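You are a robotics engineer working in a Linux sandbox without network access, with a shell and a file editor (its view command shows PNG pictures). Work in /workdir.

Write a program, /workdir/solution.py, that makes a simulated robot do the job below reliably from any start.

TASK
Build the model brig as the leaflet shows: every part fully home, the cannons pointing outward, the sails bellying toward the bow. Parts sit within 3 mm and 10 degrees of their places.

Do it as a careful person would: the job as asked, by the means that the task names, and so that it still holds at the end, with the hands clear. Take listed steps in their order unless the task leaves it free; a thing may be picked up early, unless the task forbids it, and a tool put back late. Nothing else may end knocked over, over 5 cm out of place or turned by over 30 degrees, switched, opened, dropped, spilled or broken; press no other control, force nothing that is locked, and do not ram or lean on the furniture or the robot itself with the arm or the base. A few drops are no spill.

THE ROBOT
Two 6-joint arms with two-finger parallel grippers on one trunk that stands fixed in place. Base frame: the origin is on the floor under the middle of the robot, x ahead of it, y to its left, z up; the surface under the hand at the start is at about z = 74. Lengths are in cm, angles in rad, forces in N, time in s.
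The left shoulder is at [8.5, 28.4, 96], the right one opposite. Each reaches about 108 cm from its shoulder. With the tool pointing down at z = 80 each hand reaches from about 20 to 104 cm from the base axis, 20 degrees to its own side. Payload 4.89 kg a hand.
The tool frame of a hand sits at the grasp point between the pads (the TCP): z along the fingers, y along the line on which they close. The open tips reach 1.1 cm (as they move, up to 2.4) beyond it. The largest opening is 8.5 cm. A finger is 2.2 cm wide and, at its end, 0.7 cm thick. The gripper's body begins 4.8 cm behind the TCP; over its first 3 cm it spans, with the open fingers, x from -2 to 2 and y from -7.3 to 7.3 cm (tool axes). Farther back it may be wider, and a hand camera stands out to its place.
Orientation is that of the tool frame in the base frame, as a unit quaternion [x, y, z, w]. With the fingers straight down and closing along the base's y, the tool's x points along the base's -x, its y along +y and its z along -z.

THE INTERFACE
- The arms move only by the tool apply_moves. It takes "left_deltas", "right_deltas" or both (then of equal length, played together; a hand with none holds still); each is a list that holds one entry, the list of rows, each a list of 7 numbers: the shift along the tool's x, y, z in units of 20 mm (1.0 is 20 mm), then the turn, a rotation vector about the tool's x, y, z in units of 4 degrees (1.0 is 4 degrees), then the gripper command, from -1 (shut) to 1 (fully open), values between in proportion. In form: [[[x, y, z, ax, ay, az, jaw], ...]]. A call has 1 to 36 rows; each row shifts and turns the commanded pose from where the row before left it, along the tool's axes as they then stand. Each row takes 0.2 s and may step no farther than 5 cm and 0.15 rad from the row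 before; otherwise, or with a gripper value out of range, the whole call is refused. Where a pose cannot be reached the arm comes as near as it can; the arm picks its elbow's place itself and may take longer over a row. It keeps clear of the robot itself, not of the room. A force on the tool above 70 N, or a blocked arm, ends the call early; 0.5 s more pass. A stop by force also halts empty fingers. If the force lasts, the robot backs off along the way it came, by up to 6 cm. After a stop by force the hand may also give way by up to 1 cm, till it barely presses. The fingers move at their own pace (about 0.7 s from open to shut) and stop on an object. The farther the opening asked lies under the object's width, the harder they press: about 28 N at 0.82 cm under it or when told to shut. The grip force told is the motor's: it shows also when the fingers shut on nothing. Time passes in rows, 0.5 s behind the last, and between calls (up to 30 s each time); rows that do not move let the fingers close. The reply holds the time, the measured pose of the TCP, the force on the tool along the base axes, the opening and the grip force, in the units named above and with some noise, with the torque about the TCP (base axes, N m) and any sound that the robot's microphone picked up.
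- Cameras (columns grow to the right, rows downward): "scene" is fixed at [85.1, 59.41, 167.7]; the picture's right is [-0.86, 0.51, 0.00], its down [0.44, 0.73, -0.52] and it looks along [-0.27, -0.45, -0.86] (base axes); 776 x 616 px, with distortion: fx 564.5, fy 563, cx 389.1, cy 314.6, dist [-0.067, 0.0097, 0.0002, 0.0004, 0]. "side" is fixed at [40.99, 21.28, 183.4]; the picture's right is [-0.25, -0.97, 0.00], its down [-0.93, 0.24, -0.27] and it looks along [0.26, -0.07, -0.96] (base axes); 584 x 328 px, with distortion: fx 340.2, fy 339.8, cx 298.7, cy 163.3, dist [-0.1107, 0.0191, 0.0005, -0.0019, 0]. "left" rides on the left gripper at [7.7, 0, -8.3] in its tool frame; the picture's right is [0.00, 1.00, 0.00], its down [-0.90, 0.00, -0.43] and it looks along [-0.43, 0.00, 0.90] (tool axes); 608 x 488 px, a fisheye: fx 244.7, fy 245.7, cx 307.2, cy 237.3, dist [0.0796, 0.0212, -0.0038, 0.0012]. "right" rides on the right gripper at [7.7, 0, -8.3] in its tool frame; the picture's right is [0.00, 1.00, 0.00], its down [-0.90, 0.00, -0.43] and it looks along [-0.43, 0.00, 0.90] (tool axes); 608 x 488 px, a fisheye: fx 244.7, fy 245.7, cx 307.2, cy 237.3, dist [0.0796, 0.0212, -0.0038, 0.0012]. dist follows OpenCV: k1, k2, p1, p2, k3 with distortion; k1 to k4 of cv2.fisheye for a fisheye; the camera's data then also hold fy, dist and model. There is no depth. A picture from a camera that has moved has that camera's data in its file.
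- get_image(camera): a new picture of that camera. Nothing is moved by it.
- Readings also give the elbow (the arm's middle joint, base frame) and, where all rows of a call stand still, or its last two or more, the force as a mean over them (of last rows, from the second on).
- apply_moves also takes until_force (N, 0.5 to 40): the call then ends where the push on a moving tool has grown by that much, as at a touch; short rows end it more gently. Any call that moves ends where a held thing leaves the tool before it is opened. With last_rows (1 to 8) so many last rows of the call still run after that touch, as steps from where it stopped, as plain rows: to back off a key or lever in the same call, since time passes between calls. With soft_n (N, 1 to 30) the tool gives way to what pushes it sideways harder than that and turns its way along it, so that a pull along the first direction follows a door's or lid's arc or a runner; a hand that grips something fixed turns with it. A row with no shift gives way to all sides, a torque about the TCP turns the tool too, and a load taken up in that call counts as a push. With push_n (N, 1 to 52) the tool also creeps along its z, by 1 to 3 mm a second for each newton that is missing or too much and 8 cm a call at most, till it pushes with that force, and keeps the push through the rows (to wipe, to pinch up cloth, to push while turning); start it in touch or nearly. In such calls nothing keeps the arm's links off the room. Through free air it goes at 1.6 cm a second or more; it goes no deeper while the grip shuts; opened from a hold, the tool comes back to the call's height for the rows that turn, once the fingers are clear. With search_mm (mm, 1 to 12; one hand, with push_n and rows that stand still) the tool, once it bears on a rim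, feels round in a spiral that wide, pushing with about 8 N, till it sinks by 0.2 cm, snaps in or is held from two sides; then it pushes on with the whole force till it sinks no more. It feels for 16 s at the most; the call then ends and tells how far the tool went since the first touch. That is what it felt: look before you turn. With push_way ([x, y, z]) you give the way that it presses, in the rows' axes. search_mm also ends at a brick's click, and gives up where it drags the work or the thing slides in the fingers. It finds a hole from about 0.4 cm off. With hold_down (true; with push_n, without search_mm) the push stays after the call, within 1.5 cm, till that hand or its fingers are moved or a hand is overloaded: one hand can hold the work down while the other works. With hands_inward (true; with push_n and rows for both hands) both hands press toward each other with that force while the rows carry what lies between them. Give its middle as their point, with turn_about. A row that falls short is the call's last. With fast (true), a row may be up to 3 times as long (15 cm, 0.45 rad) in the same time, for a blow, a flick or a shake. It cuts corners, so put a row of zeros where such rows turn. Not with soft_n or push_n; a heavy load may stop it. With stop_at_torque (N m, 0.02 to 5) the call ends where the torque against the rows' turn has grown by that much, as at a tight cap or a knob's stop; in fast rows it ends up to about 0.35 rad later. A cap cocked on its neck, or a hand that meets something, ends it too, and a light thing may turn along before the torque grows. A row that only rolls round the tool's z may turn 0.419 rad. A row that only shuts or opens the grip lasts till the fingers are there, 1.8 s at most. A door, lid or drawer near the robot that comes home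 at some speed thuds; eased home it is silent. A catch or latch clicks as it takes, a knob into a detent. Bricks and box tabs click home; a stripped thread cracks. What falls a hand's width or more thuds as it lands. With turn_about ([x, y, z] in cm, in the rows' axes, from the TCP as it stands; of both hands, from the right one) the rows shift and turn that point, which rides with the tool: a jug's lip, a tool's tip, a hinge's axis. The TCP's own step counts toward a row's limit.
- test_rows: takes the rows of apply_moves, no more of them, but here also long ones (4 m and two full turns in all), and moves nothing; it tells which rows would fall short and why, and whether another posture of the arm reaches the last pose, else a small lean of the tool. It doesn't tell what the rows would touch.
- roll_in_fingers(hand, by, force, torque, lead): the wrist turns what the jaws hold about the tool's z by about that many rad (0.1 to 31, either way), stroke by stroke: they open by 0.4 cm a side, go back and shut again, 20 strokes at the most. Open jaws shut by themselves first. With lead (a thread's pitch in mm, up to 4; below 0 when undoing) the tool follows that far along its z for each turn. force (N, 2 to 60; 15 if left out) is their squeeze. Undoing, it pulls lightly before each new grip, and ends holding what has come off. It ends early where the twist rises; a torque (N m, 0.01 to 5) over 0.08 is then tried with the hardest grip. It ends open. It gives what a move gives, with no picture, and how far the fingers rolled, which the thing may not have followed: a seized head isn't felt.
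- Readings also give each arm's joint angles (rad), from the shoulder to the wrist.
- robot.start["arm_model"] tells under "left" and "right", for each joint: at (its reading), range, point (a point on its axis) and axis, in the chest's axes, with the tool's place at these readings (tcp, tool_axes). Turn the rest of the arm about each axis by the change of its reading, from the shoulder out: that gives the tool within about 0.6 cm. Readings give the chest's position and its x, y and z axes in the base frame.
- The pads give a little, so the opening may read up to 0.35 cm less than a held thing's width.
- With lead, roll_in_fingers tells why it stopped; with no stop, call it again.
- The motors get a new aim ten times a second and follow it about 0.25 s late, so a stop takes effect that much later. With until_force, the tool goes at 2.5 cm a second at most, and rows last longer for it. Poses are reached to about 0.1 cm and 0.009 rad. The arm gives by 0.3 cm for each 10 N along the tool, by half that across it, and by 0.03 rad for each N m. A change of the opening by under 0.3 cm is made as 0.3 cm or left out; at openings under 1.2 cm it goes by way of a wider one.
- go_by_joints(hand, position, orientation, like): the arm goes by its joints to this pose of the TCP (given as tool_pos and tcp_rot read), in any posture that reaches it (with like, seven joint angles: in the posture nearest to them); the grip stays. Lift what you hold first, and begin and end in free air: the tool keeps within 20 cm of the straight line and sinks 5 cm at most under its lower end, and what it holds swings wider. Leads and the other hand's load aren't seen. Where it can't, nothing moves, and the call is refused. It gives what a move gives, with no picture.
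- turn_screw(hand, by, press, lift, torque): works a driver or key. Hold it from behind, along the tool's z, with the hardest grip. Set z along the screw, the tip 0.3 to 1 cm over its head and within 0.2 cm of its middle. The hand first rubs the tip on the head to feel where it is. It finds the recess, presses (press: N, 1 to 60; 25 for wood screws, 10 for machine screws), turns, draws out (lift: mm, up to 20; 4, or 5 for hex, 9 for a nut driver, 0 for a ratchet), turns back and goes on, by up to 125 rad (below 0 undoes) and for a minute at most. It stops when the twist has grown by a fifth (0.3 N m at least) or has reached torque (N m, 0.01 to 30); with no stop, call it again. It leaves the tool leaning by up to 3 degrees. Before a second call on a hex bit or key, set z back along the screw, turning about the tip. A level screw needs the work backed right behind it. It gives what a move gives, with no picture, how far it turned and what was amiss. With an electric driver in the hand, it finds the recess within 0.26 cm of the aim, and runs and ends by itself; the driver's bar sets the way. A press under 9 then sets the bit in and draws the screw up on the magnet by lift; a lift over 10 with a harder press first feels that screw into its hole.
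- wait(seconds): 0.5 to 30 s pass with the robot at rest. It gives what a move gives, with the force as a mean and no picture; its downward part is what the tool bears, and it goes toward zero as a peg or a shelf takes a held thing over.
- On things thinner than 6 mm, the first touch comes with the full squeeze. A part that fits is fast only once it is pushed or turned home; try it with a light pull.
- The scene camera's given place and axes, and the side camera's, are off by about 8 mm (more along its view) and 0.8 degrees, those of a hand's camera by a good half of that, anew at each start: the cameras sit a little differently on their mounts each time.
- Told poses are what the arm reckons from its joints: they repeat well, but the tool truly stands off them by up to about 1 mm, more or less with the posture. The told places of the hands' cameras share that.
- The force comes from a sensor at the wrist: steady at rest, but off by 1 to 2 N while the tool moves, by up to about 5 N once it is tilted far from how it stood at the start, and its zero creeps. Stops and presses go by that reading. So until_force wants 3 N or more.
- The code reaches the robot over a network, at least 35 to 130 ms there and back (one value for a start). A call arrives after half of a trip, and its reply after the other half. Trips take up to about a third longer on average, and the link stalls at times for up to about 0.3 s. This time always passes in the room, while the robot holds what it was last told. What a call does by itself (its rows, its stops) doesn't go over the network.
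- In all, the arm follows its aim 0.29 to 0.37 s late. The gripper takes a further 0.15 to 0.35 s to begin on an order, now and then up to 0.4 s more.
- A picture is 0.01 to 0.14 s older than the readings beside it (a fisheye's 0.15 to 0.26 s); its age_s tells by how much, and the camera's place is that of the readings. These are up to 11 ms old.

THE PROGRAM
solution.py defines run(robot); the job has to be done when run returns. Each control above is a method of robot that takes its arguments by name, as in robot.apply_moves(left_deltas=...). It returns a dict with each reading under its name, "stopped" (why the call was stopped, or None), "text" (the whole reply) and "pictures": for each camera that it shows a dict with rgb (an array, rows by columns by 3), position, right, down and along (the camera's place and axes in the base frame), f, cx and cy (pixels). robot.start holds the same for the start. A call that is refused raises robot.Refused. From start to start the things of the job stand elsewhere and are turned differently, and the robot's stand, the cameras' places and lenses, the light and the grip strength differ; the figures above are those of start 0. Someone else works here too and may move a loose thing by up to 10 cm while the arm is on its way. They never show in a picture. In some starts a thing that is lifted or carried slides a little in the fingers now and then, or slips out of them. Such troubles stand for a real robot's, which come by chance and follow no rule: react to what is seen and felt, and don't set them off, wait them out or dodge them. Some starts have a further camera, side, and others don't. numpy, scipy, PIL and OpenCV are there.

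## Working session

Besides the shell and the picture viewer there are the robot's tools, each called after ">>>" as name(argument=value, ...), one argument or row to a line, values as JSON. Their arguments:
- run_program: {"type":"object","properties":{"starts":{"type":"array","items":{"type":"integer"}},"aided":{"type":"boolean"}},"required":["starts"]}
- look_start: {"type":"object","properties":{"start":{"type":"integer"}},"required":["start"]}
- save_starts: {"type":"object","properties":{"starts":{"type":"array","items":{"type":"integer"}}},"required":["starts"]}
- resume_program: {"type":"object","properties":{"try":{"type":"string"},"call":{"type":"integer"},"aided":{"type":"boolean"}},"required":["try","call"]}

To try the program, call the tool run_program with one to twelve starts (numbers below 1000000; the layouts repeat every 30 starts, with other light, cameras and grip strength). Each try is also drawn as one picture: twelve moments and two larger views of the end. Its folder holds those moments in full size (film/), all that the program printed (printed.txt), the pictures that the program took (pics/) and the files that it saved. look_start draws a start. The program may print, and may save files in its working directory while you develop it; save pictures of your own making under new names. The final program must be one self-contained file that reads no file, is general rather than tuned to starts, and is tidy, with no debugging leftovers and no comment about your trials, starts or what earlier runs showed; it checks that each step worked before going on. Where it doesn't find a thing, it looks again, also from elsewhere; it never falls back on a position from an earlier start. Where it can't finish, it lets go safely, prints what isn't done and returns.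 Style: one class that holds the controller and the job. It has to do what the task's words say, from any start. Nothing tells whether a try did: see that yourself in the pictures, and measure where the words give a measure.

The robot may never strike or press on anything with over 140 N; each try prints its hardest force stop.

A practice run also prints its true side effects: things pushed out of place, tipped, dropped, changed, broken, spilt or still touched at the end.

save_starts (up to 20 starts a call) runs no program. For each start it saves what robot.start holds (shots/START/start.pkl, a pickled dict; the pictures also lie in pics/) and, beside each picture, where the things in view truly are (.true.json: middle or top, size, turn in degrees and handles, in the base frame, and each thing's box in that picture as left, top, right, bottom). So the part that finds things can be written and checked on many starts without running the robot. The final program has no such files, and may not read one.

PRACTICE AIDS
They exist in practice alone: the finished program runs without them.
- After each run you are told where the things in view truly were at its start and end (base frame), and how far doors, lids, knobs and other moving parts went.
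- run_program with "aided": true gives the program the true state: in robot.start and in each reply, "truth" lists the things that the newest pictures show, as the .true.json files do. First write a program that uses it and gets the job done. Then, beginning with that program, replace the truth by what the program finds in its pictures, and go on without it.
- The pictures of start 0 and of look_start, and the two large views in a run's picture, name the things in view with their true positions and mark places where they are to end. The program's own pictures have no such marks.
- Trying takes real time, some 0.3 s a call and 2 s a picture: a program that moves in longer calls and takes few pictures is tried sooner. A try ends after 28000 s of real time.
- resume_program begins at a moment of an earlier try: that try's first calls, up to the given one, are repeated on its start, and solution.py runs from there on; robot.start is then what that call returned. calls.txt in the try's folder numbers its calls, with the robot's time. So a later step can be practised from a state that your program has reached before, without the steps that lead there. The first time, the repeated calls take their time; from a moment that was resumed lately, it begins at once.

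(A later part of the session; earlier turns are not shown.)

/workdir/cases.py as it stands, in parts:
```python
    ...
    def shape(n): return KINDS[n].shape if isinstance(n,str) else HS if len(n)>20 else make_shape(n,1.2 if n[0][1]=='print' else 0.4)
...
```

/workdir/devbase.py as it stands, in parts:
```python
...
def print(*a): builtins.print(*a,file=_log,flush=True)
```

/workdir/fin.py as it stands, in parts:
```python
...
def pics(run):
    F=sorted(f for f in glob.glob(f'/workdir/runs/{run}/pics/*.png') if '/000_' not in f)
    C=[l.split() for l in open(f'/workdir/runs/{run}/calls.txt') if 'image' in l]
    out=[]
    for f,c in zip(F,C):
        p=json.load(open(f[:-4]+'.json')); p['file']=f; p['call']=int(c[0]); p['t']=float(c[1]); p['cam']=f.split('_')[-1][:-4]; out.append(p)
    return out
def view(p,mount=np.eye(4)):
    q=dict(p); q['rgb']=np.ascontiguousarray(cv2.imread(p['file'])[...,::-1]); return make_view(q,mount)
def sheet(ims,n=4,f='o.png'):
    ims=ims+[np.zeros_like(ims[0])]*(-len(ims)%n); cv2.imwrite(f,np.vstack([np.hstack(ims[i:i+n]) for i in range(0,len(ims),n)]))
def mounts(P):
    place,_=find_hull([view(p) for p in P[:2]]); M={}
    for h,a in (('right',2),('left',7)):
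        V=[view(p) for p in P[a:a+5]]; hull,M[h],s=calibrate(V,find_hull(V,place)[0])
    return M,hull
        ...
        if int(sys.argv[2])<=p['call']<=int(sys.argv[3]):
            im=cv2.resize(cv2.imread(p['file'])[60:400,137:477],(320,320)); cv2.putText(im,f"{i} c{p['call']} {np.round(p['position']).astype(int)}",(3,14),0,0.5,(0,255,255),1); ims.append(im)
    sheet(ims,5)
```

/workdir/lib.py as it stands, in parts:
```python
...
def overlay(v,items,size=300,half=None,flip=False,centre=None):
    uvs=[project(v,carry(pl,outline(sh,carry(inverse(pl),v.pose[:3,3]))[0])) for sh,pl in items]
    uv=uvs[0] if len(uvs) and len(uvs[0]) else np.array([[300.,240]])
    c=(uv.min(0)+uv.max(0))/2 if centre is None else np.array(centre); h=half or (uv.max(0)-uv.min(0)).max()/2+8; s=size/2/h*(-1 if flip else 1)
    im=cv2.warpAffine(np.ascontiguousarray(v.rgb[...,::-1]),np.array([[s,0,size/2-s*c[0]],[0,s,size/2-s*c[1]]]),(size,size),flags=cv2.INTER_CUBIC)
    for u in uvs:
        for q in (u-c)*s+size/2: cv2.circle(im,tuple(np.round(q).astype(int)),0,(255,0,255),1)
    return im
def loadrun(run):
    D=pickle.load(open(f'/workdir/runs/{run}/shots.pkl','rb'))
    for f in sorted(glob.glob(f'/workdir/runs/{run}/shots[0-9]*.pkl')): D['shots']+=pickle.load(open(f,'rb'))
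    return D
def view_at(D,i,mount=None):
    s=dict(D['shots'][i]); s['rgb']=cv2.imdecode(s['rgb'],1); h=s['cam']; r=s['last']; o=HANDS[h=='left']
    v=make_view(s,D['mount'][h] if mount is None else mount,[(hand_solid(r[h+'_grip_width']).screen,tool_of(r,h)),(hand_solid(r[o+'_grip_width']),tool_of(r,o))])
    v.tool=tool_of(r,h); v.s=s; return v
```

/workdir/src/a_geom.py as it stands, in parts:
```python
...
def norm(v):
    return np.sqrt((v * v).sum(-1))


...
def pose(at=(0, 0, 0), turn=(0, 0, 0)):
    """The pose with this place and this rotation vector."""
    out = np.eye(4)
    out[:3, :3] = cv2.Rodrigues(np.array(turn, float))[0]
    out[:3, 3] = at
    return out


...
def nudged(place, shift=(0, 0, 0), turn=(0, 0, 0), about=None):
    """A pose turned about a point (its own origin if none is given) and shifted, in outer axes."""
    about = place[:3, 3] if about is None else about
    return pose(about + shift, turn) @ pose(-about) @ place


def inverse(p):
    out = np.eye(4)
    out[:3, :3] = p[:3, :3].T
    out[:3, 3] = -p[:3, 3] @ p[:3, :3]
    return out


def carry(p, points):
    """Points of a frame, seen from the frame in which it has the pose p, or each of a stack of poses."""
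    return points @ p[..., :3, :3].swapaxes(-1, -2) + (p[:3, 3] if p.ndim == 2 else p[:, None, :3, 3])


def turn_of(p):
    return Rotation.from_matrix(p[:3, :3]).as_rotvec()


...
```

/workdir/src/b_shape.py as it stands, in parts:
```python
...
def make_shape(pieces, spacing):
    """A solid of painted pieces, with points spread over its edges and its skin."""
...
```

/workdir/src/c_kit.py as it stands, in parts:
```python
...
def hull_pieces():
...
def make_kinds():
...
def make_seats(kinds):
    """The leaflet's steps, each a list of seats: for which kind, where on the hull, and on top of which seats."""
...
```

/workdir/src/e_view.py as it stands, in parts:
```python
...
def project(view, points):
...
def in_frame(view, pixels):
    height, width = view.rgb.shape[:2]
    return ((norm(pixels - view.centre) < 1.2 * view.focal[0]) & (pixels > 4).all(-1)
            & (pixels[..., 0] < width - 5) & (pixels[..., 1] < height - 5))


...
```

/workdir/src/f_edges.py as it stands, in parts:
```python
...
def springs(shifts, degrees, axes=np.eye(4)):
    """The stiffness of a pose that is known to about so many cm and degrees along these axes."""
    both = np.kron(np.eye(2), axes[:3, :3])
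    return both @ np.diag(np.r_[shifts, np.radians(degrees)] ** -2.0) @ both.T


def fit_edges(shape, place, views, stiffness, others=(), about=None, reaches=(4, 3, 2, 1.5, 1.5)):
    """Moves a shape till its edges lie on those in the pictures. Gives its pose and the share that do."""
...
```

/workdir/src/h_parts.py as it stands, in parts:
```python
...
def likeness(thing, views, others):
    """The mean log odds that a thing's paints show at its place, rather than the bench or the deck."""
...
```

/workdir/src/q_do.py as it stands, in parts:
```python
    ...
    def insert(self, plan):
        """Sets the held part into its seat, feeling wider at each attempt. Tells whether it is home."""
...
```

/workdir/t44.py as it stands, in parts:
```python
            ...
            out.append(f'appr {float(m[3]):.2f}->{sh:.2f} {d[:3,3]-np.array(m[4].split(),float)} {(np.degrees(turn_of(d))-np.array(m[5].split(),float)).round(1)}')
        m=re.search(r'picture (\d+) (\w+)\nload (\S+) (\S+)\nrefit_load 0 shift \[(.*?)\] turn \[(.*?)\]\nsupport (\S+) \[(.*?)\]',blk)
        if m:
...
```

View /workdir/o.png

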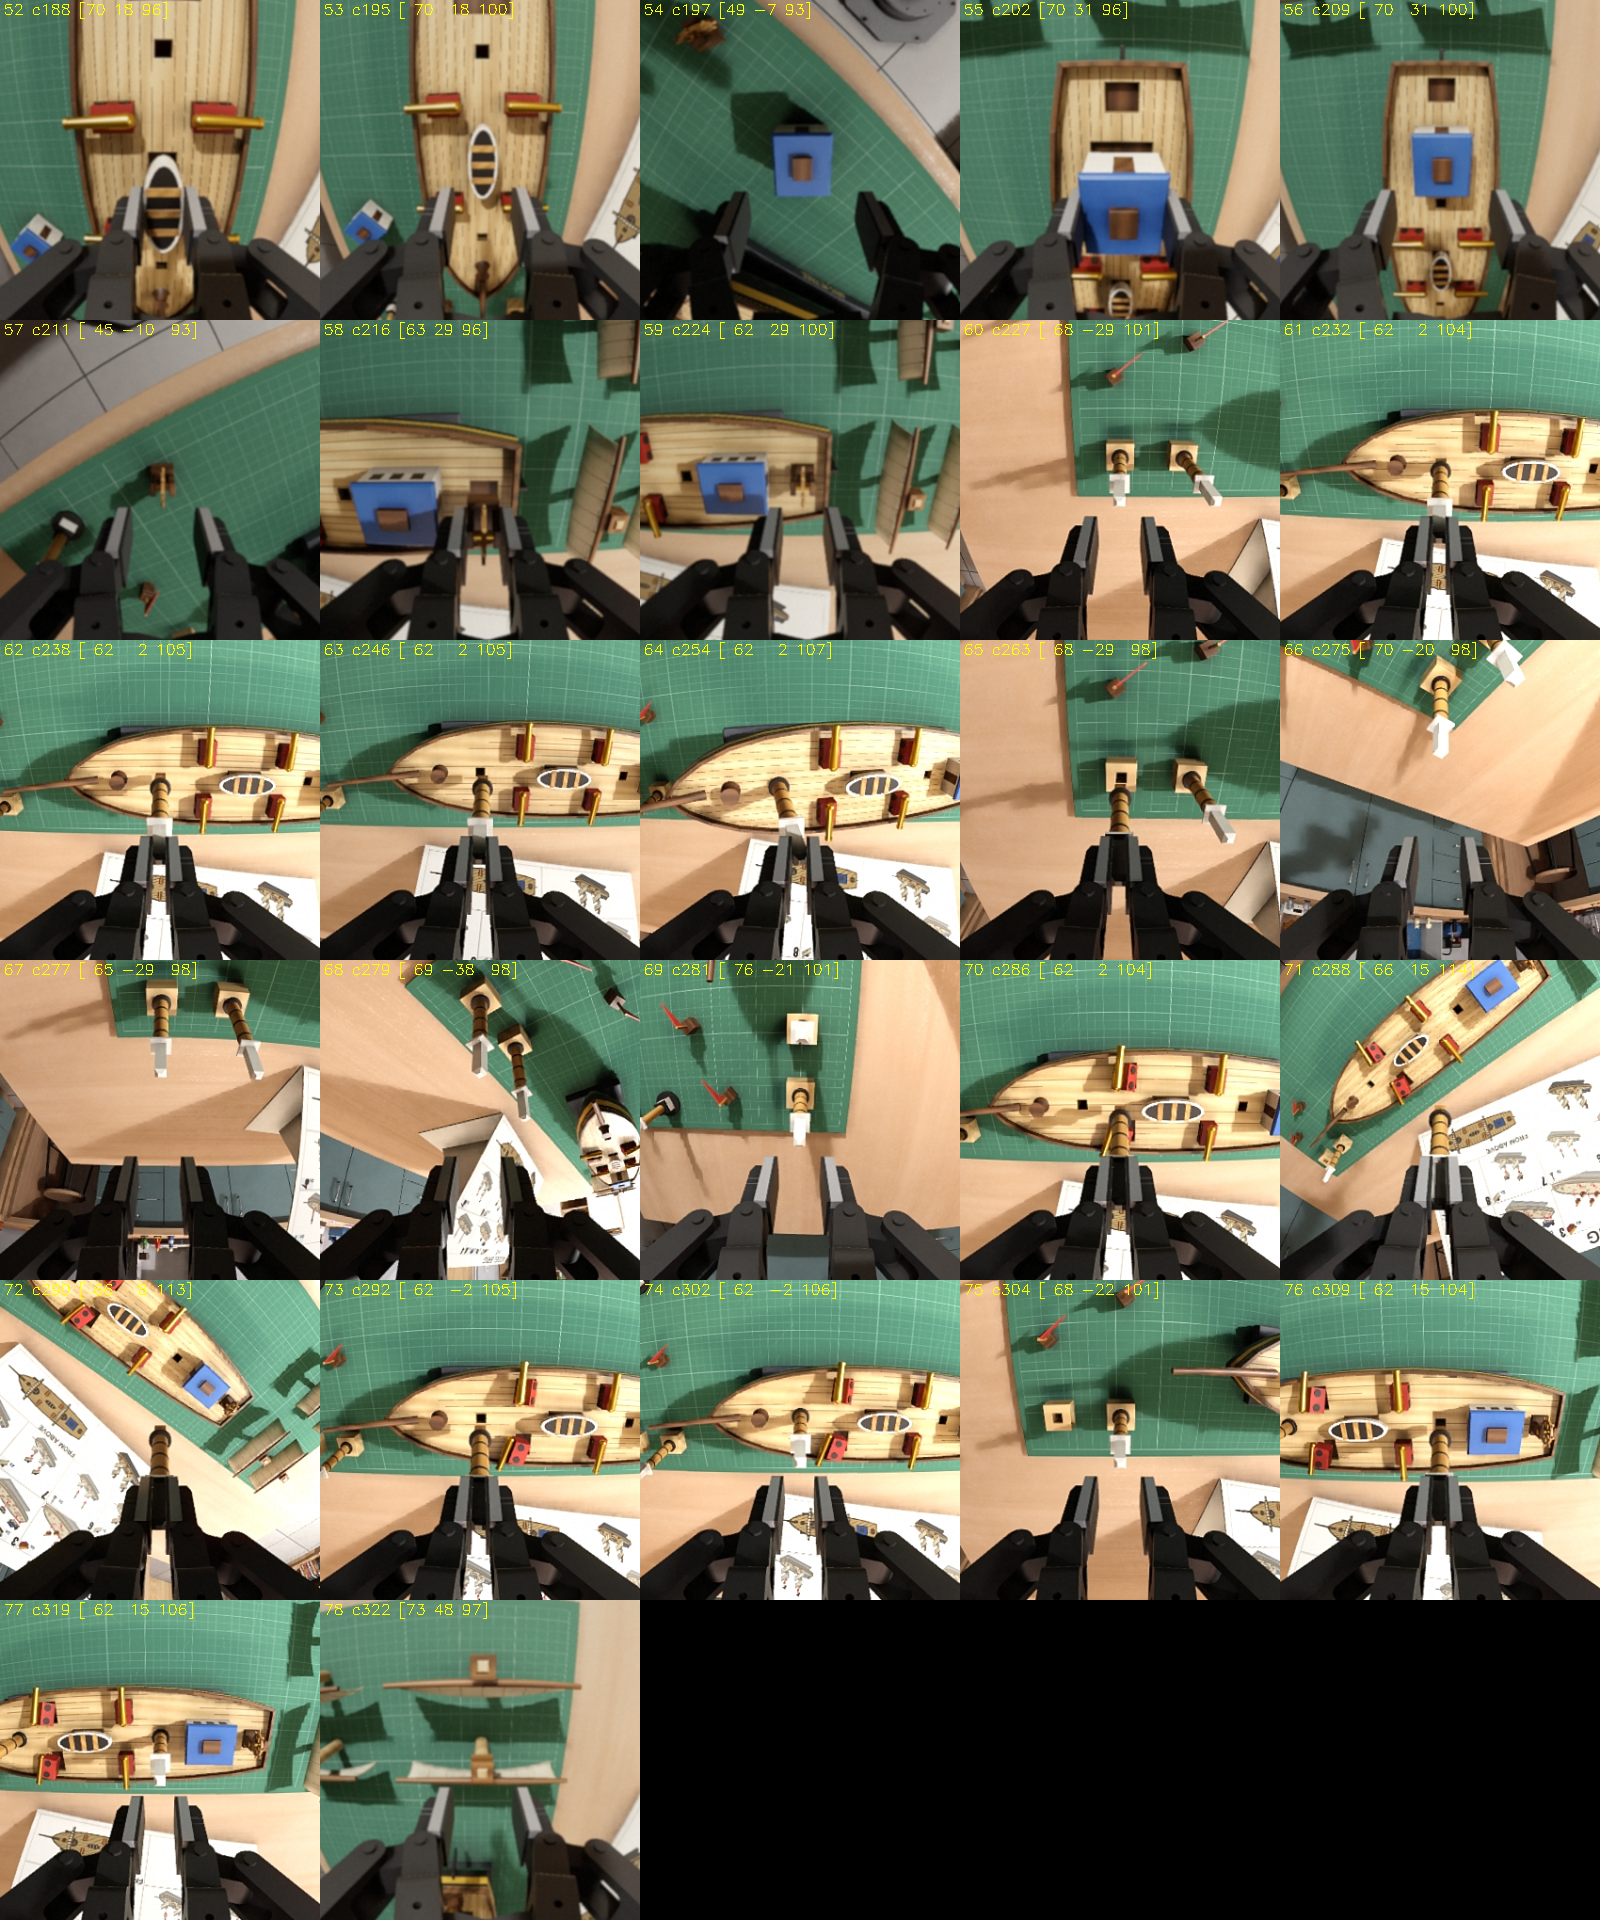

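```bash
cd /workdir && cat > /tmp/a.py <<'EOF'
import sys; sys.path.insert(0,'/workdir')
from fin import *
P=pics('024_start92'); M,hull=mounts(P); print(hull[:3,3]); K=make_kinds(); S=make_seats(K)
seat=hull@S[1][0].offset; ims=[]
for i,p in enumerate(P):
    if p['call']>=158:
        v=view(p,M[p['cam']]); at=carry(seat,1.5*Z); d=norm(v.pose[:3,3]-at)
        if d<32 and in_frame(v,project(v,at[None]))[0]:
            pl,sh=fit_edges(K['boat'].shape,seat,[v],springs((0.05,0.05,0.3),(3,3,1)))
            print(i,p['call'],round(d),(inverse(seat)@pl)[:3,3],np.degrees(turn_of(inverse(seat)@pl)).round(1),round(sh,2))
            if len(ims)<12:
                im=overlay(v,[(K['boat'].shape,seat)],330,half=5*245/d,centre=project(v,at[None])[0]); cv2.putText(im,f"{i} c{p['call']}",(3,14),0,0.5,(0,255,255),1); ims.append(im)
sheet(ims,4)
EOF
python3 /tmp/a.py; sed -n 158,172p runs/024_start92/calls.txt | tr '\n' ';'
```

```text
[70.025 -3.399 82.108]
46 158 30 [ 0.007  0.003 -0.025] [ 0.2 -0.5  0. ] 0.01
47 163 23 [0.077 0.047 0.168] [ 1.9 -3.4  1.9] 0.5
48 172 26 [ 0.245 -0.057  0.396] [ 2.  -9.7  0.7] 0.68
50 180 24 [0.217 0.046 0.079] [ 1.3 -9.2  0.8] 0.72
51 189 26 [0.205 0.058 0.075] [ 1.5 -8.8  0.5] 0.71
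53 196 24 [0.232 0.012 0.435] [ 2.4 -8.3  1. ] 0.69
54 205 26 [ 0.233 -0.034  0.309] [ 1.6 -8.   0.9] 0.69
56 213 22 [0.085 0.001 0.092] [-0.1 -2.8  0.2] 0.82
57 222 23 [0.08  0.001 0.09 ] [ 0.2 -2.7  0.1] 0.81
59 229 27 [ 0.063  0.07  -0.022] [ 3.1 -3.4  0. ] 0.23
60 238 28 [ 0.168 -0.05   0.464] [-1.4 -7.9  0.2] 0.63
67 256 31 [ 0.172  0.033 -0.011] [-0.  -7.6  0.7] 0.6
70 270 31 [0.068 0.197 0.431] [ 7.1 -4.1  1. ] 0.79
73 285 31 [0.051 0.023 0.064] [ 1.9 -2.9  0.2] 0.75
74 293 31 [ 0.029  0.018 -0.051] [ 1.8 -3.   0.3] 0.71
82 332 31 [0.035 0.004 0.007] [ 0.8 -2.6  0.2] 0.79
158 307.8 s get_image;159 311.5 s apply_moves;160 312.8 s apply_moves;161 314.6 s apply_moves;162 319.4 s apply_moves;163 319.4 s get_image;164 321.3 s apply_moves;165 323.0 s apply_moves;166 324.7 s apply_moves;167 327.8 s apply_moves;168 328.9 s apply_moves;169 330.0 s apply_moves;170 331.4 s apply_moves;171 333.1 s apply_moves;172 333.1 s get_image;
```

View /workdir/o.png

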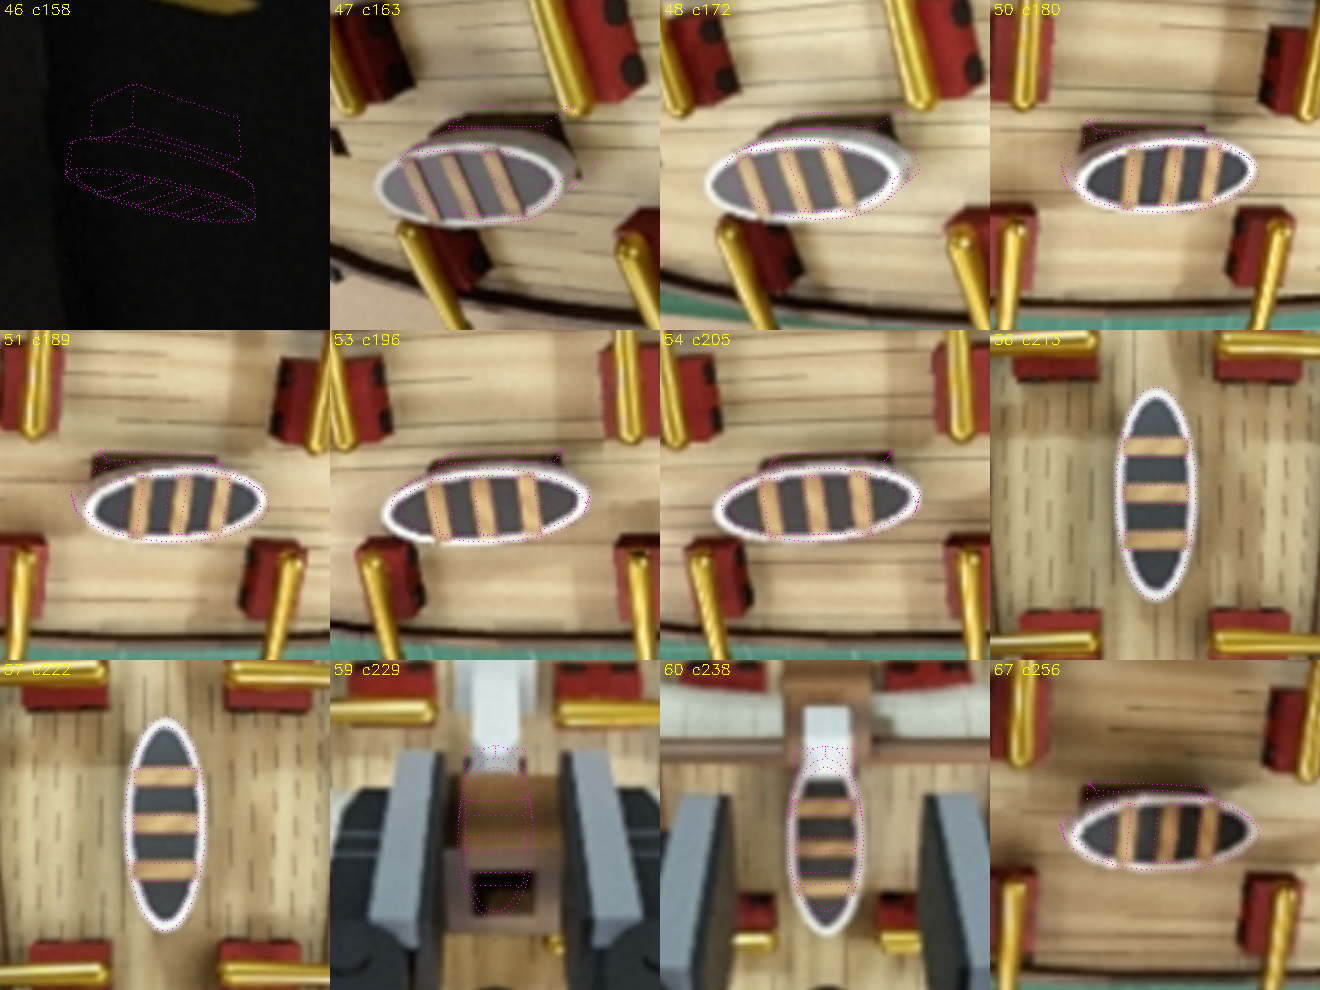

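```bash
cd /workdir && cat > /tmp/a.py <<'EOF'
import sys; sys.path.insert(0,'/workdir')
from fin import *
K=make_kinds(); S=make_seats(K); ims=[]
for r,ids in (('024_start92',(43,44,45)),('024_start98',(51,52,53))):
  P=pics(r); M,hull=mounts(P); seat=hull@S[1][0].offset
  for i in ids:
    p=P[i]; v=view(p,M[p['cam']])
    im=overlay(v,[(K['boat'].shape,seat)] if i==ids[2] else [],440,half=75,centre=(307,250)); cv2.putText(im,f"{i} c{p['call']} {np.round(p['position'],1)}",(3,14),0,0.5,(0,255,255),1); ims.append(im)
sheet(ims,3)
EOF
python3 /tmp/a.py; for f in runs/01[2-9]*/log.txt runs/02*/log.txt; do awk -v f=$f '/^=====/{on=($2=="boat"&&$3=="SEAT")} on&&/^(load|refit_load|touch|searched|pushed|shows)/{printf "%s | ",$0} END{print ""}' $f; done | sed 's/refit_load 0//' | grep . | cut -c1-210
```

```text
.712 shift [-0.05 -0.02 -0.01] turn [-0.23 -0.43 -0.04] | touch -0.034 | pushed 22 -0.344 pulled -0.344 True | 
.453 shift [-0.02 -0.02 -0.01] turn [-0.1  -0.9   0.07] | touch -0.021 | pushed 22 -0.121 pulled -0.121 True | 
.527 shift [-0.04 -0.02 -0.01] turn [-0.09 -0.61  0.22] | touch -0.028 | pushed 22 -0.338 pulled -0.328 True | 
load 0.6 0.6 |  shift [ 0.01 -0.06 -0.  ] turn [ 0.02 -0.37 -0.03] | touch 0.0 | pushed 22 -0.12 pulled -0.13 True | shows boat 0.701 4.026 | 
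load 0.617 0.617 |  shift [-0.02  0.02 -0.01] turn [-0.05 -0.52 -0.21] | touch 0.004 | pushed 22 -0.086 pulled -0.086 True | shows boat 0.703 3.628 | 
load 0.679 0.679 |  shift [-0.03 -0.02 -0.02] turn [-0.02 -0.78  0.12] | touch -0.027 | pushed 22 -0.217 pulled -0.207 True | shows boat 0.804 3.879 | 
load 0.738 0.738 |  shift [-0.03 -0.03 -0.01] turn [-0.03 -0.43 -0.15] | touch 0.012 | pushed 22 -0.038 pulled -0.038 True | shows boat 0.807 3.735 | 
load 0.684 0.684 |  shift [-0.01  0.01 -0.02] turn [ 0.02 -0.73 -0.03] | touch -0.034 | pushed 22 -0.424 pulled -0.424 True | shows boat 0.79 3.601 | 
load 0.583 0.583 |  shift [-0.06  0.03 -0.01] turn [ 0.   -0.87  0.15] | touch -0.029 | pushed 22 -0.149 pulled -0.149 True | shows boat 0.761 3.615 | 
load 0.579 0.579 |  shift [-0.01 -0.04 -0.01] turn [-0.03 -0.48 -0.23] | touch -0.014 | pushed 22 -0.124 pulled -0.124 False | touch -0.124 | pushed 33 -0.414 pulled -0.424 False | touch -0.424 | pushed 45 -0.7
load 0.728 0.728 |  shift [-0.03 -0.02 -0.01] turn [-0.08 -0.35 -0.1 ] | touch 0.483 | searched 0.014 | pushed 22 -0.046 pulled -0.046 True | shows boat 0.821 3.569 | 
load 0.73 0.73 |  shift [ 0.02 -0.03 -0.  ] turn [0.07 0.03 0.05] | touch 0.52 | searched 0.011 | pushed 22 -0.139 pulled -0.139 True | shows boat 0.809 3.903 | 
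load 0.648 0.648 |  shift [-0.03  0.   -0.01] turn [-0.03 -0.4   0.1 ] | touch -0.001 | pushed 22 -0.051 pulled 0.529 False | touch -0.051 | pushed 33 -0.331 pulled 0.279 False | touch -0.311 | pushed 45 -0.581
load 0.714 0.714 |  shift [ 0.   -0.03 -0.  ] turn [ 0.03 -0.67  0.13] | touch 0.007 | pushed 15 0.007 | shows boat 0.791 4.126 | 
load 0.746 0.746 |  shift [-0.   -0.04 -0.01] turn [ 0.11 -0.44 -0.06] | touch 0.023 | pushed 15 0.013 | shows boat 0.797 3.85 | 
load 0.707 0.707 |  shift [ 0.01 -0.04 -0.01] turn [-0.06  0.04 -0.2 ] | touch 0.039 | pushed 15 -0.071 | shows boat 0.806 3.623 | 
load 0.62 0.62 |  shift [ 0.14  0.05 -0.  ] turn [-0.15 -0.49 -0.09] | touch -0.05 | pushed 15 -0.05 | shows boat 0.782 4.137 | 
load 0.681 0.681 |  shift [ 0.07 -0.03 -0.01] turn [ 0.06 -0.51  0.05] | touch 0.036 | pushed 15 -0.004 | shows boat 0.783 4.591 | 
load 0.58 0.58 |  shift [-0.06  0.02 -0.01] turn [-0.16 -0.35  0.06] | touch -0.016 | pushed 15 -0.016 | shows boat 0.758 3.664 | 
load 0.734 0.734 |  shift [ 0.01 -0.01 -0.01] turn [-0.07 -0.34 -0.06] | touch 0.025 | pushed 15 0.015 | shows boat 0.796 4.374 | 
load 0.594 0.594 |  shift [ 0.05 -0.04 -0.01] turn [ 0.07 -0.36 -0.14] | touch -0.04 | pushed 15 -0.06 | shows boat 0.783 4.178 | 
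load 0.609 0.609 |  shift [-0.13 -0.05 -0.03] turn [-0.04 -1.04 -0.05] | touch -0.121 | pushed 15 -0.231 | shows boat 0.8 3.733 | 
load 0.659 0.659 |  shift [-0.1  -0.02 -0.02] turn [ 0.09 -0.8   0.08] | touch 0.46 | searched -0.08 | pushed 15 -0.08 | shows boat 0.746 3.739 | 
load 0.686 0.686 |  shift [ 0.02  0.04 -0.01] turn [ 0.04 -0.39  0.06] | touch 0.022 | pushed 15 -0.058 | shows boat 0.806 3.861 | 
load 0.455 0.455 |  shift [-0.06 -0.06 -0.01] turn [-0.16 -1.33 -0.22] | touch -0.05 | pushed 15 -0.08 | shows boat 0.689 3.398 | 
load 0.682 0.682 |  shift [ 0.    0.04 -0.01] turn [ 0.09 -0.57 -0.07] | touch -0.028 | pushed 15 -0.028 | shows boat 0.779 3.436 | 
load 0.477 0.477 |  shift [ 0.01 -0.05 -0.  ] turn [ 0.25 -0.6   0.27] | touch -0.018 | pushed 15 -0.178 | shows boat 0.692 2.676 | 
load 0.711 0.711 |  shift [ 0.09  0.04 -0.  ] turn [ 0.06 -0.16 -0.26] | touch -0.001 | pushed 15 -0.001 | shows boat 0.788 4.134 | 
load 0.586 0.586 |  shift [ 0.01 -0.   -0.  ] turn [-0.02 -0.41  0.03] | touch 0.007 | pushed 15 -0.003 | shows boat 0.723 2.971 | 
load 0.554 0.554 |  shift [ 0.   -0.   -0.01] turn [ 0.   -0.21 -0.32] | touch 0.045 | pushed 15 0.025 | shows boat 0.797 4.059 | 
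load 0.612 0.612 |  shift [-0.   -0.07 -0.01] turn [-0.02 -0.23  0.02] | touch 0.511 | searched -0.009 | pushed 15 -0.009 | shows boat 0.764 3.724 | 
load 0.693 0.693 |  shift [ 0.04 -0.02 -0.01] turn [-0.11 -0.19  0.14] | touch 0.014 | pushed 15 -0.006 | shows boat 0.81 4.438 | 
load 0.588 0.588 |  shift [ 0.   -0.01 -0.01] turn [-0.15 -0.47  0.26] | touch -0.002 | pushed 15 -0.012 | shows boat 0.75 4.004 | 
load 0.632 0.632 |  shift [ 0.02  0.01 -0.01] turn [-0.13 -0.82 -0.18] | touch 0.003 | pushed 15 -0.047 | shows boat 0.77 3.581 | 
load 0.583 0.583 |  shift [ 0.02 -0.   -0.01] turn [-0.05 -0.34  0.03] | touch 0.0 | pushed 15 -0.07 | shows boat 0.76 4.419 | 
load 0.67 0.67 |  shift [-0.06 -0.04 -0.01] turn [ 0.11 -0.58  0.17] | touch 0.002 | pushed 15 0.002 | shows boat 0.75 3.889 | 
load 0.739 0.739 |  shift [ 0.04 -0.02 -0.  ] turn [ 0.03 -0.45  0.15] | touch -0.012 | pushed 15 -0.122 | shows boat 0.81 3.848 | 
load 0.636 0.636 |  shift [-0.03 -0.03 -0.01] turn [ 0.05 -0.81 -0.27] | touch -0.049 | pushed 15 -0.099 | shows boat 0.718 3.323 | 
load 0.506 0.506 |  shift [-0.07  0.01 -0.01] turn [-0.09 -0.82 -0.01] | touch -0.035 | pushed 15 -0.115 | shows boat 0.748 3.207 | 
load 0.501 0.501 |  shift [ 0.01 -0.03 -0.01] turn [-0.1  -0.32 -0.05] | touch 0.035 | pushed 15 -0.135 | shows boat 0.737 3.63 | 
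load 0.572 0.572 |  shift [-0.01 -0.05 -0.  ] turn [-0.14 -0.51  0.31] | touch 0.004 | pushed 15 -0.006 | shows boat 0.707 3.188 | 
load 0.632 0.632 |  shift [-0.02  0.01 -0.  ] turn [-0.1   0.02 -0.2 ] | touch 0.484 | searched 0.016 | pushed 15 -0.004 | shows boat 0.752 3.673 | 
```

View /workdir/o.png

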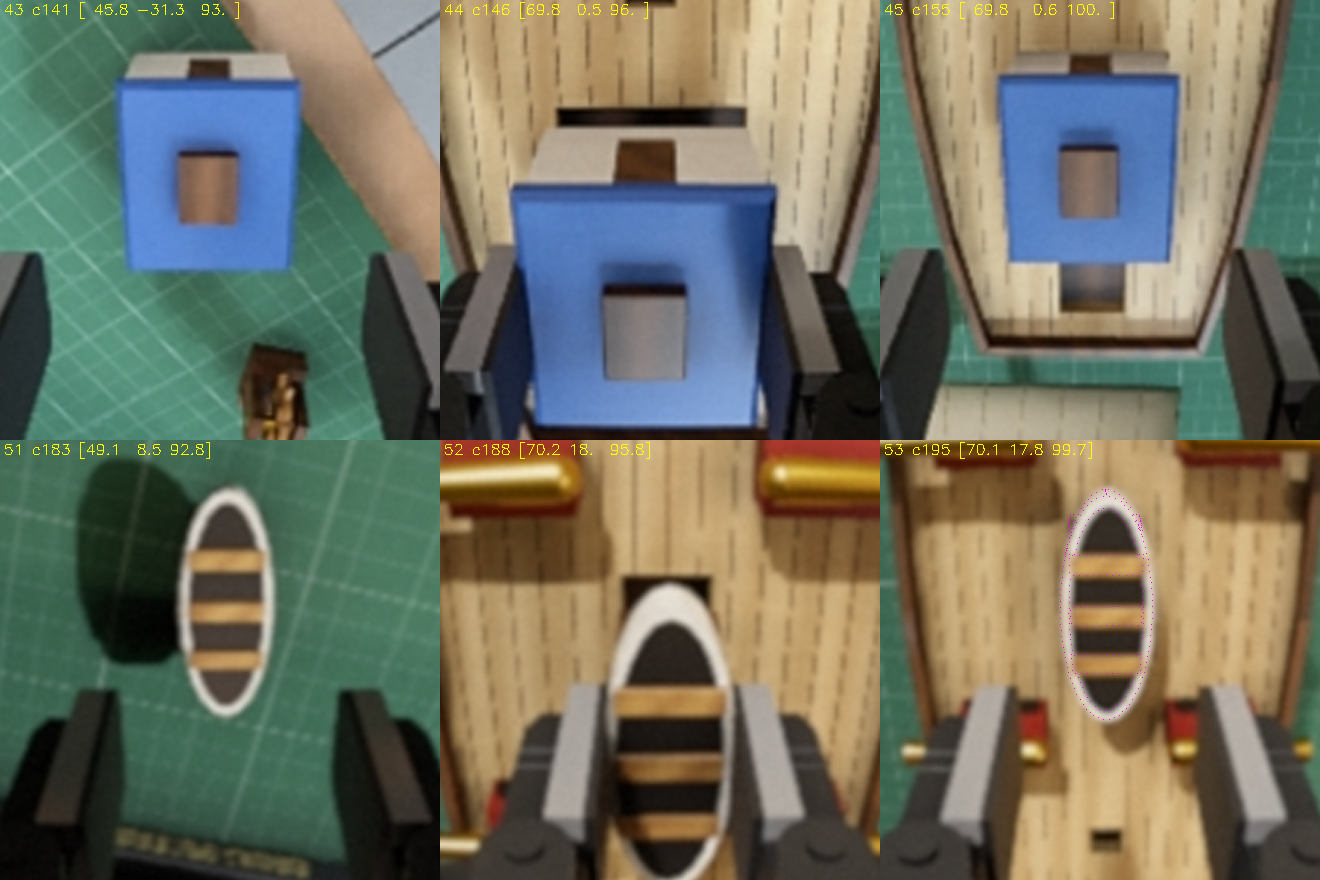

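```bash
cd /workdir && cat > /tmp/a.py <<'EOF'
import sys; sys.path.insert(0,'/workdir')
from fin import *
K=make_kinds(); S=make_seats(K); ims=[]
for r,ids in (('024_start92',(37,38,39,40,41,42)),):
  P=pics(r); M,hull=mounts(P); seat=hull@S[1][0].offset
  for i in ids:
    p=P[i]; v=view(p,M[p['cam']])
    im=overlay(v,[(K['boat'].shape,seat)] if i==ids[2] else [],400,half=75 if i<40 else 150,centre=(307,250)); cv2.putText(im,f"{i} c{p['call']} {np.round(p['position'],1)}",(3,14),0,0.5,(0,255,255),1); ims.append(im)
sheet(ims,3)
EOF
python3 /tmp/a.py
```

```text
(no output)
```

View /workdir/o.png

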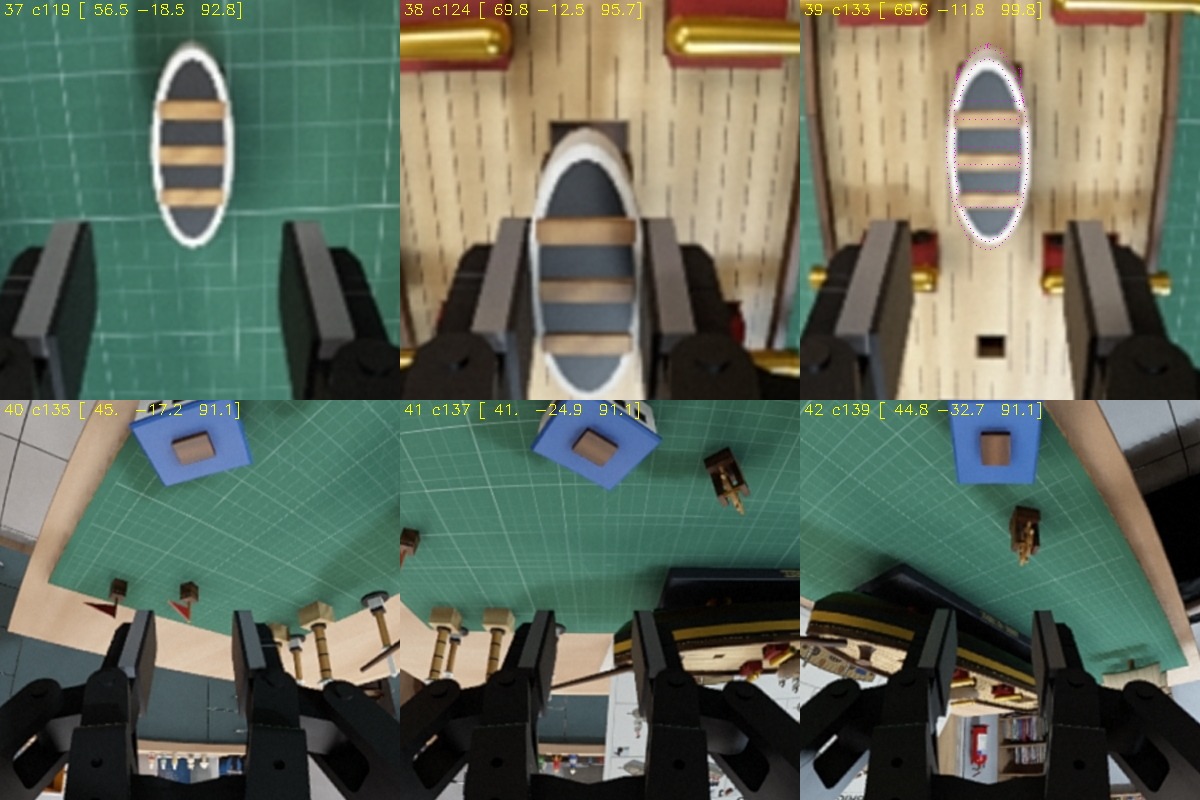

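```bash
cd /workdir && cat > t45.py <<'EOF'
from devlib import *
import fin,re,collections,os
kinds=make_kinds(); hs=make_shape(hull_pieces(),0.5); SEATS=[s for st in make_seats(kinds) for s in st]
np.set_printoptions(precision=2)
def ends(r):
    if os.path.exists(f'runs/{r}/log.txt'):
        D=loadrun(r); L=open(f'runs/{r}/log.txt').read()
        ids=[int(x) for x in re.findall(r'picture (\d+)',L.split('INSPECT')[1].split('shows')[0])]
        return [view_at(D,i) for i in ids],[p for n,p,_ in D['shots'][ids[-1]]['world'] if n=='hull'][0]
    P=fin.pics(r); M,hull=fin.mounts(P)
    if r=='024_start98': hull=nudged(hull,(0.08,-3.8,0)); P=P[:-3] if 0 else P
    return [fin.view(p,M[p['cam']]) for p in P[-3:]],hull
if __name__=='__main__':
  R=collections.defaultdict(list)
  for r in sys.argv[1:]:
    V,hull=ends(r); W=[(s.kind.shape,hull@s.offset) for s in SEATS]
    for i,s in enumerate(SEATS):
        oth=[(hs,hull)]+W[:i]+W[i+1:]; seat=W[i][1]
        p,sh=fit_edges(s.kind.shape,seat,V,springs([0.3]*3,[8]*3),oth); d=inverse(seat)@p
        m=carry(d,s.kind.shape.middle)-s.kind.shape.middle
        t=Record(shape=s.kind.shape,place=seat)
        R[s.kind.name].append([norm(m[:2]),m[2],np.degrees(np.arccos(min(d[2,2],1))),abs(np.degrees(turn_of(d)[2])),sh,likeness(t,V,oth+[W[i]]),int(r[-2:])])
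  for k,v in R.items():
    v=np.array(v); print(k,len(v))
    for j,n in enumerate(('lat','dz','tilt','yaw','share','like')):
        o=np.argsort(v[:,j]); print(f'   {n:6s} med {np.median(v[:,j]):.2f}',' low',*[f'{v[i,j]:.2f}({v[i,6]:.0f})' for i in o[:4] if n in('dz','share','like')],' high',*[f'{v[i,j]:.2f}({v[i,6]:.0f})' for i in o[-4:] if n not in('share','like')])
EOF
python3 t45.py $(ls runs | grep "^021_\|^024_\|^018_")
```

```text
Traceback (most recent call last):
  File "/workdir/t45.py", line 16, in <module>
    V,hull=ends(r); W=[(s.kind.shape,hull@s.offset) for s in SEATS]
           ~~~~^^^
  File "/workdir/t45.py", line 8, in ends
    ids=[int(x) for x in re.findall(r'picture (\d+)',L.split('INSPECT')[1].split('shows')[0])]
                                                     ~~~~~~~~~~~~~~~~~~^^^
IndexError: list index out of range
```

```bash
cd /workdir && python3 t45.py $(ls runs | grep "^021_\|^024_")
```

```text
cannon 72
   lat    med 0.07  low  high 0.19(89) 0.21(98) 0.23(64) 0.39(98)
   dz     med 0.12  low -0.54(98) -0.09(98) -0.07(60) -0.06(92)  high 0.26(94) 0.27(87) 0.29(88) 0.40(62)
   tilt   med 4.33  low  high 10.58(97) 11.01(95) 11.86(91) 13.50(65)
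   yaw    med 0.72  low  high 2.82(98) 2.90(92) 3.26(99) 3.66(60)
   share  med 0.55  low 0.37(98) 0.42(92) 0.45(88) 0.45(62)  high
   like   med 2.27  low 0.39(98) 0.61(98) 1.13(87) 1.32(92)  high
boat 18
   lat    med 0.26  low  high 0.28(97) 0.33(90) 0.38(88) 0.39(64)
   dz     med 0.07  low -0.00(97) 0.01(64) 0.01(60) 0.02(89)  high 0.10(88) 0.12(87) 0.20(62) 0.32(92)
   tilt   med 13.56  low  high 15.33(87) 15.61(62) 18.18(96) 19.73(90)
   yaw    med 0.59  low  high 1.12(87) 1.21(96) 1.39(68) 1.95(65)
   share  med 0.69  low 0.50(96) 0.51(62) 0.53(65) 0.55(90)  high
   like   med 0.42  low -0.10(65) 0.02(94) 0.09(96) 0.10(62)  high
deck house 18
   lat    med 0.06  low  high 0.13(64) 0.16(98) 0.16(97) 0.21(93)
   dz     med 0.02  low -0.07(99) -0.05(96) -0.05(97) -0.04(93)  high 0.08(68) 0.09(98) 0.11(88) 0.18(62)
   tilt   med 1.63  low  high 2.19(96) 2.29(65) 2.84(68) 2.86(93)
   yaw    med 0.25  low  high 0.44(98) 0.49(89) 0.67(93) 0.74(88)
   share  med 0.60  low 0.47(62) 0.49(96) 0.52(65) 0.54(94)  high
   like   med 3.59  low 3.43(64) 3.44(65) 3.49(91) 3.52(68)  high
helm 18
   lat    med 0.14  low  high 0.19(93) 0.23(96) 0.24(65) 0.25(87)
   dz     med -0.09  low -0.29(90) -0.24(93) -0.22(97) -0.21(94)  high -0.04(68) 0.02(91) 0.07(89) 0.12(64)
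   tilt   med 5.91  low  high 7.07(95) 7.83(65) 8.35(93) 9.29(87)
   yaw    med 1.58  low  high 2.53(90) 2.92(92) 3.00(62) 4.20(97)
   share  med 0.47  low 0.35(62) 0.37(65) 0.40(90) 0.42(96)  high
   like   med 0.70  low 0.20(94) 0.29(91) 0.37(65) 0.41(62)  high
mast 36
   lat    med 0.12  low  high 0.22(88) 0.26(92) 0.27(97) 0.27(64)
   dz     med -0.03  low -0.17(92) -0.17(96) -0.16(68) -0.16(91)  high 0.12(99) 0.18(98) 0.18(91) 0.19(65)
   tilt   med 1.35  low  high 2.14(90) 2.24(87) 2.49(64) 4.01(92)
   yaw    med 1.15  low  high 3.13(62) 3.81(93) 5.69(60) 7.42(68)
   share  med 0.61  low 0.47(96) 0.52(87) 0.54(94) 0.54(65)  high
   like   med -0.61  low -0.80(62) -0.79(94) -0.77(65) -0.75(97)  high
wide sail 36
   lat    med 0.13  low  high 0.20(64) 0.20(89) 0.20(93) 0.20(97)
   dz     med -0.07  low -0.15(60) -0.15(90) -0.14(97) -0.11(68)  high 0.01(68) 0.02(65) 0.05(62) 0.06(62)
   tilt   med 0.81  low  high 1.31(87) 1.40(60) 1.56(90) 1.73(90)
   yaw    med 0.26  low  high 0.82(99) 0.86(98) 0.93(93) 0.96(90)
   share  med 0.62  low 0.49(62) 0.54(90) 0.55(96) 0.55(62)  high
   like   med 0.00  low -0.49(95) -0.45(65) -0.45(94) -0.42(62)  high
topmast 36
   lat    med 0.14  low  high 0.21(87) 0.22(96) 0.25(97) 0.28(93)
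   dz     med -0.08  low -0.21(89) -0.17(97) -0.15(96) -0.15(93)  high 0.01(62) 0.01(98) 0.04(68) 0.05(98)
   tilt   med 0.91  low  high 1.75(65) 1.75(87) 1.79(94) 2.07(60)
   yaw    med 0.45  low  high 1.42(87) 1.66(99) 1.97(65) 2.25(65)
   share  med 0.65  low 0.53(90) 0.55(62) 0.55(90) 0.56(65)  high
   like   med 2.28  low 1.62(65) 1.67(65) 1.83(64) 1.89(64)  high
narrow sail 36
   lat    med 0.12  low  high 0.18(91) 0.24(93) 0.25(93) 0.25(97)
   dz     med -0.07  low -0.14(60) -0.13(95) -0.13(92) -0.11(97)  high -0.03(93) -0.02(91) -0.01(98) 0.00(62)
   tilt   med 0.77  low  high 1.44(99) 1.66(93) 1.68(94) 1.72(68)
   yaw    med 0.20  low  high 0.55(89) 0.68(93) 0.77(87) 1.05(68)
   share  med 0.65  low 0.50(62) 0.56(87) 0.58(90) 0.58(62)  high
   like   med 0.00  low -0.48(91) -0.47(95) -0.42(65) -0.41(68)  high
pennant 36
   lat    med 0.19  low  high 0.27(93) 0.28(97) 0.31(97) 0.35(93)
   dz     med -0.09  low -0.17(60) -0.16(96) -0.15(95) -0.14(93)  high -0.01(68) -0.01(68) 0.01(91) 0.02(98)
   tilt   med 1.60  low  high 3.22(68) 3.28(95) 3.36(90) 3.74(87)
   yaw    med 0.98  low  high 2.79(64) 3.21(87) 3.46(90) 3.68(60)
   share  med 0.55  low 0.46(87) 0.47(65) 0.47(68) 0.48(62)  high
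   like   med 1.38  low 0.87(68) 0.92(98) 0.94(95) 1.00(91)  high
```

```bash
cd /workdir && cat > /tmp/a.py <<'EOF'
import sys; sys.path.insert(0,'/workdir')
from t45 import *
ims=[]
V,hull=ends('024_start90'); W=[(s.kind.shape,hull@s.offset) for s in SEATS]
for i in (4,0,6):
    s=SEATS[i]; oth=[(hs,hull)]+W[:i]+W[i+1:]; seat=W[i][1]; at=carry(seat,s.kind.shape.middle)
    p,sh=fit_edges(s.kind.shape,seat,V,springs([0.3]*3,[8]*3),oth)
    for v,pl in ((V[1],None),(V[1],seat),(V[1],p),(V[0],seat)):
        ims.append(overlay(v,[] if pl is None else [(s.kind.shape,pl)],330,half=3.6*245/norm(v.pose[:3,3]-at),centre=project(v,at[None])[0]))
fin.sheet(ims,4)
EOF
python3 /tmp/a.py
```

```text
(no output)
```

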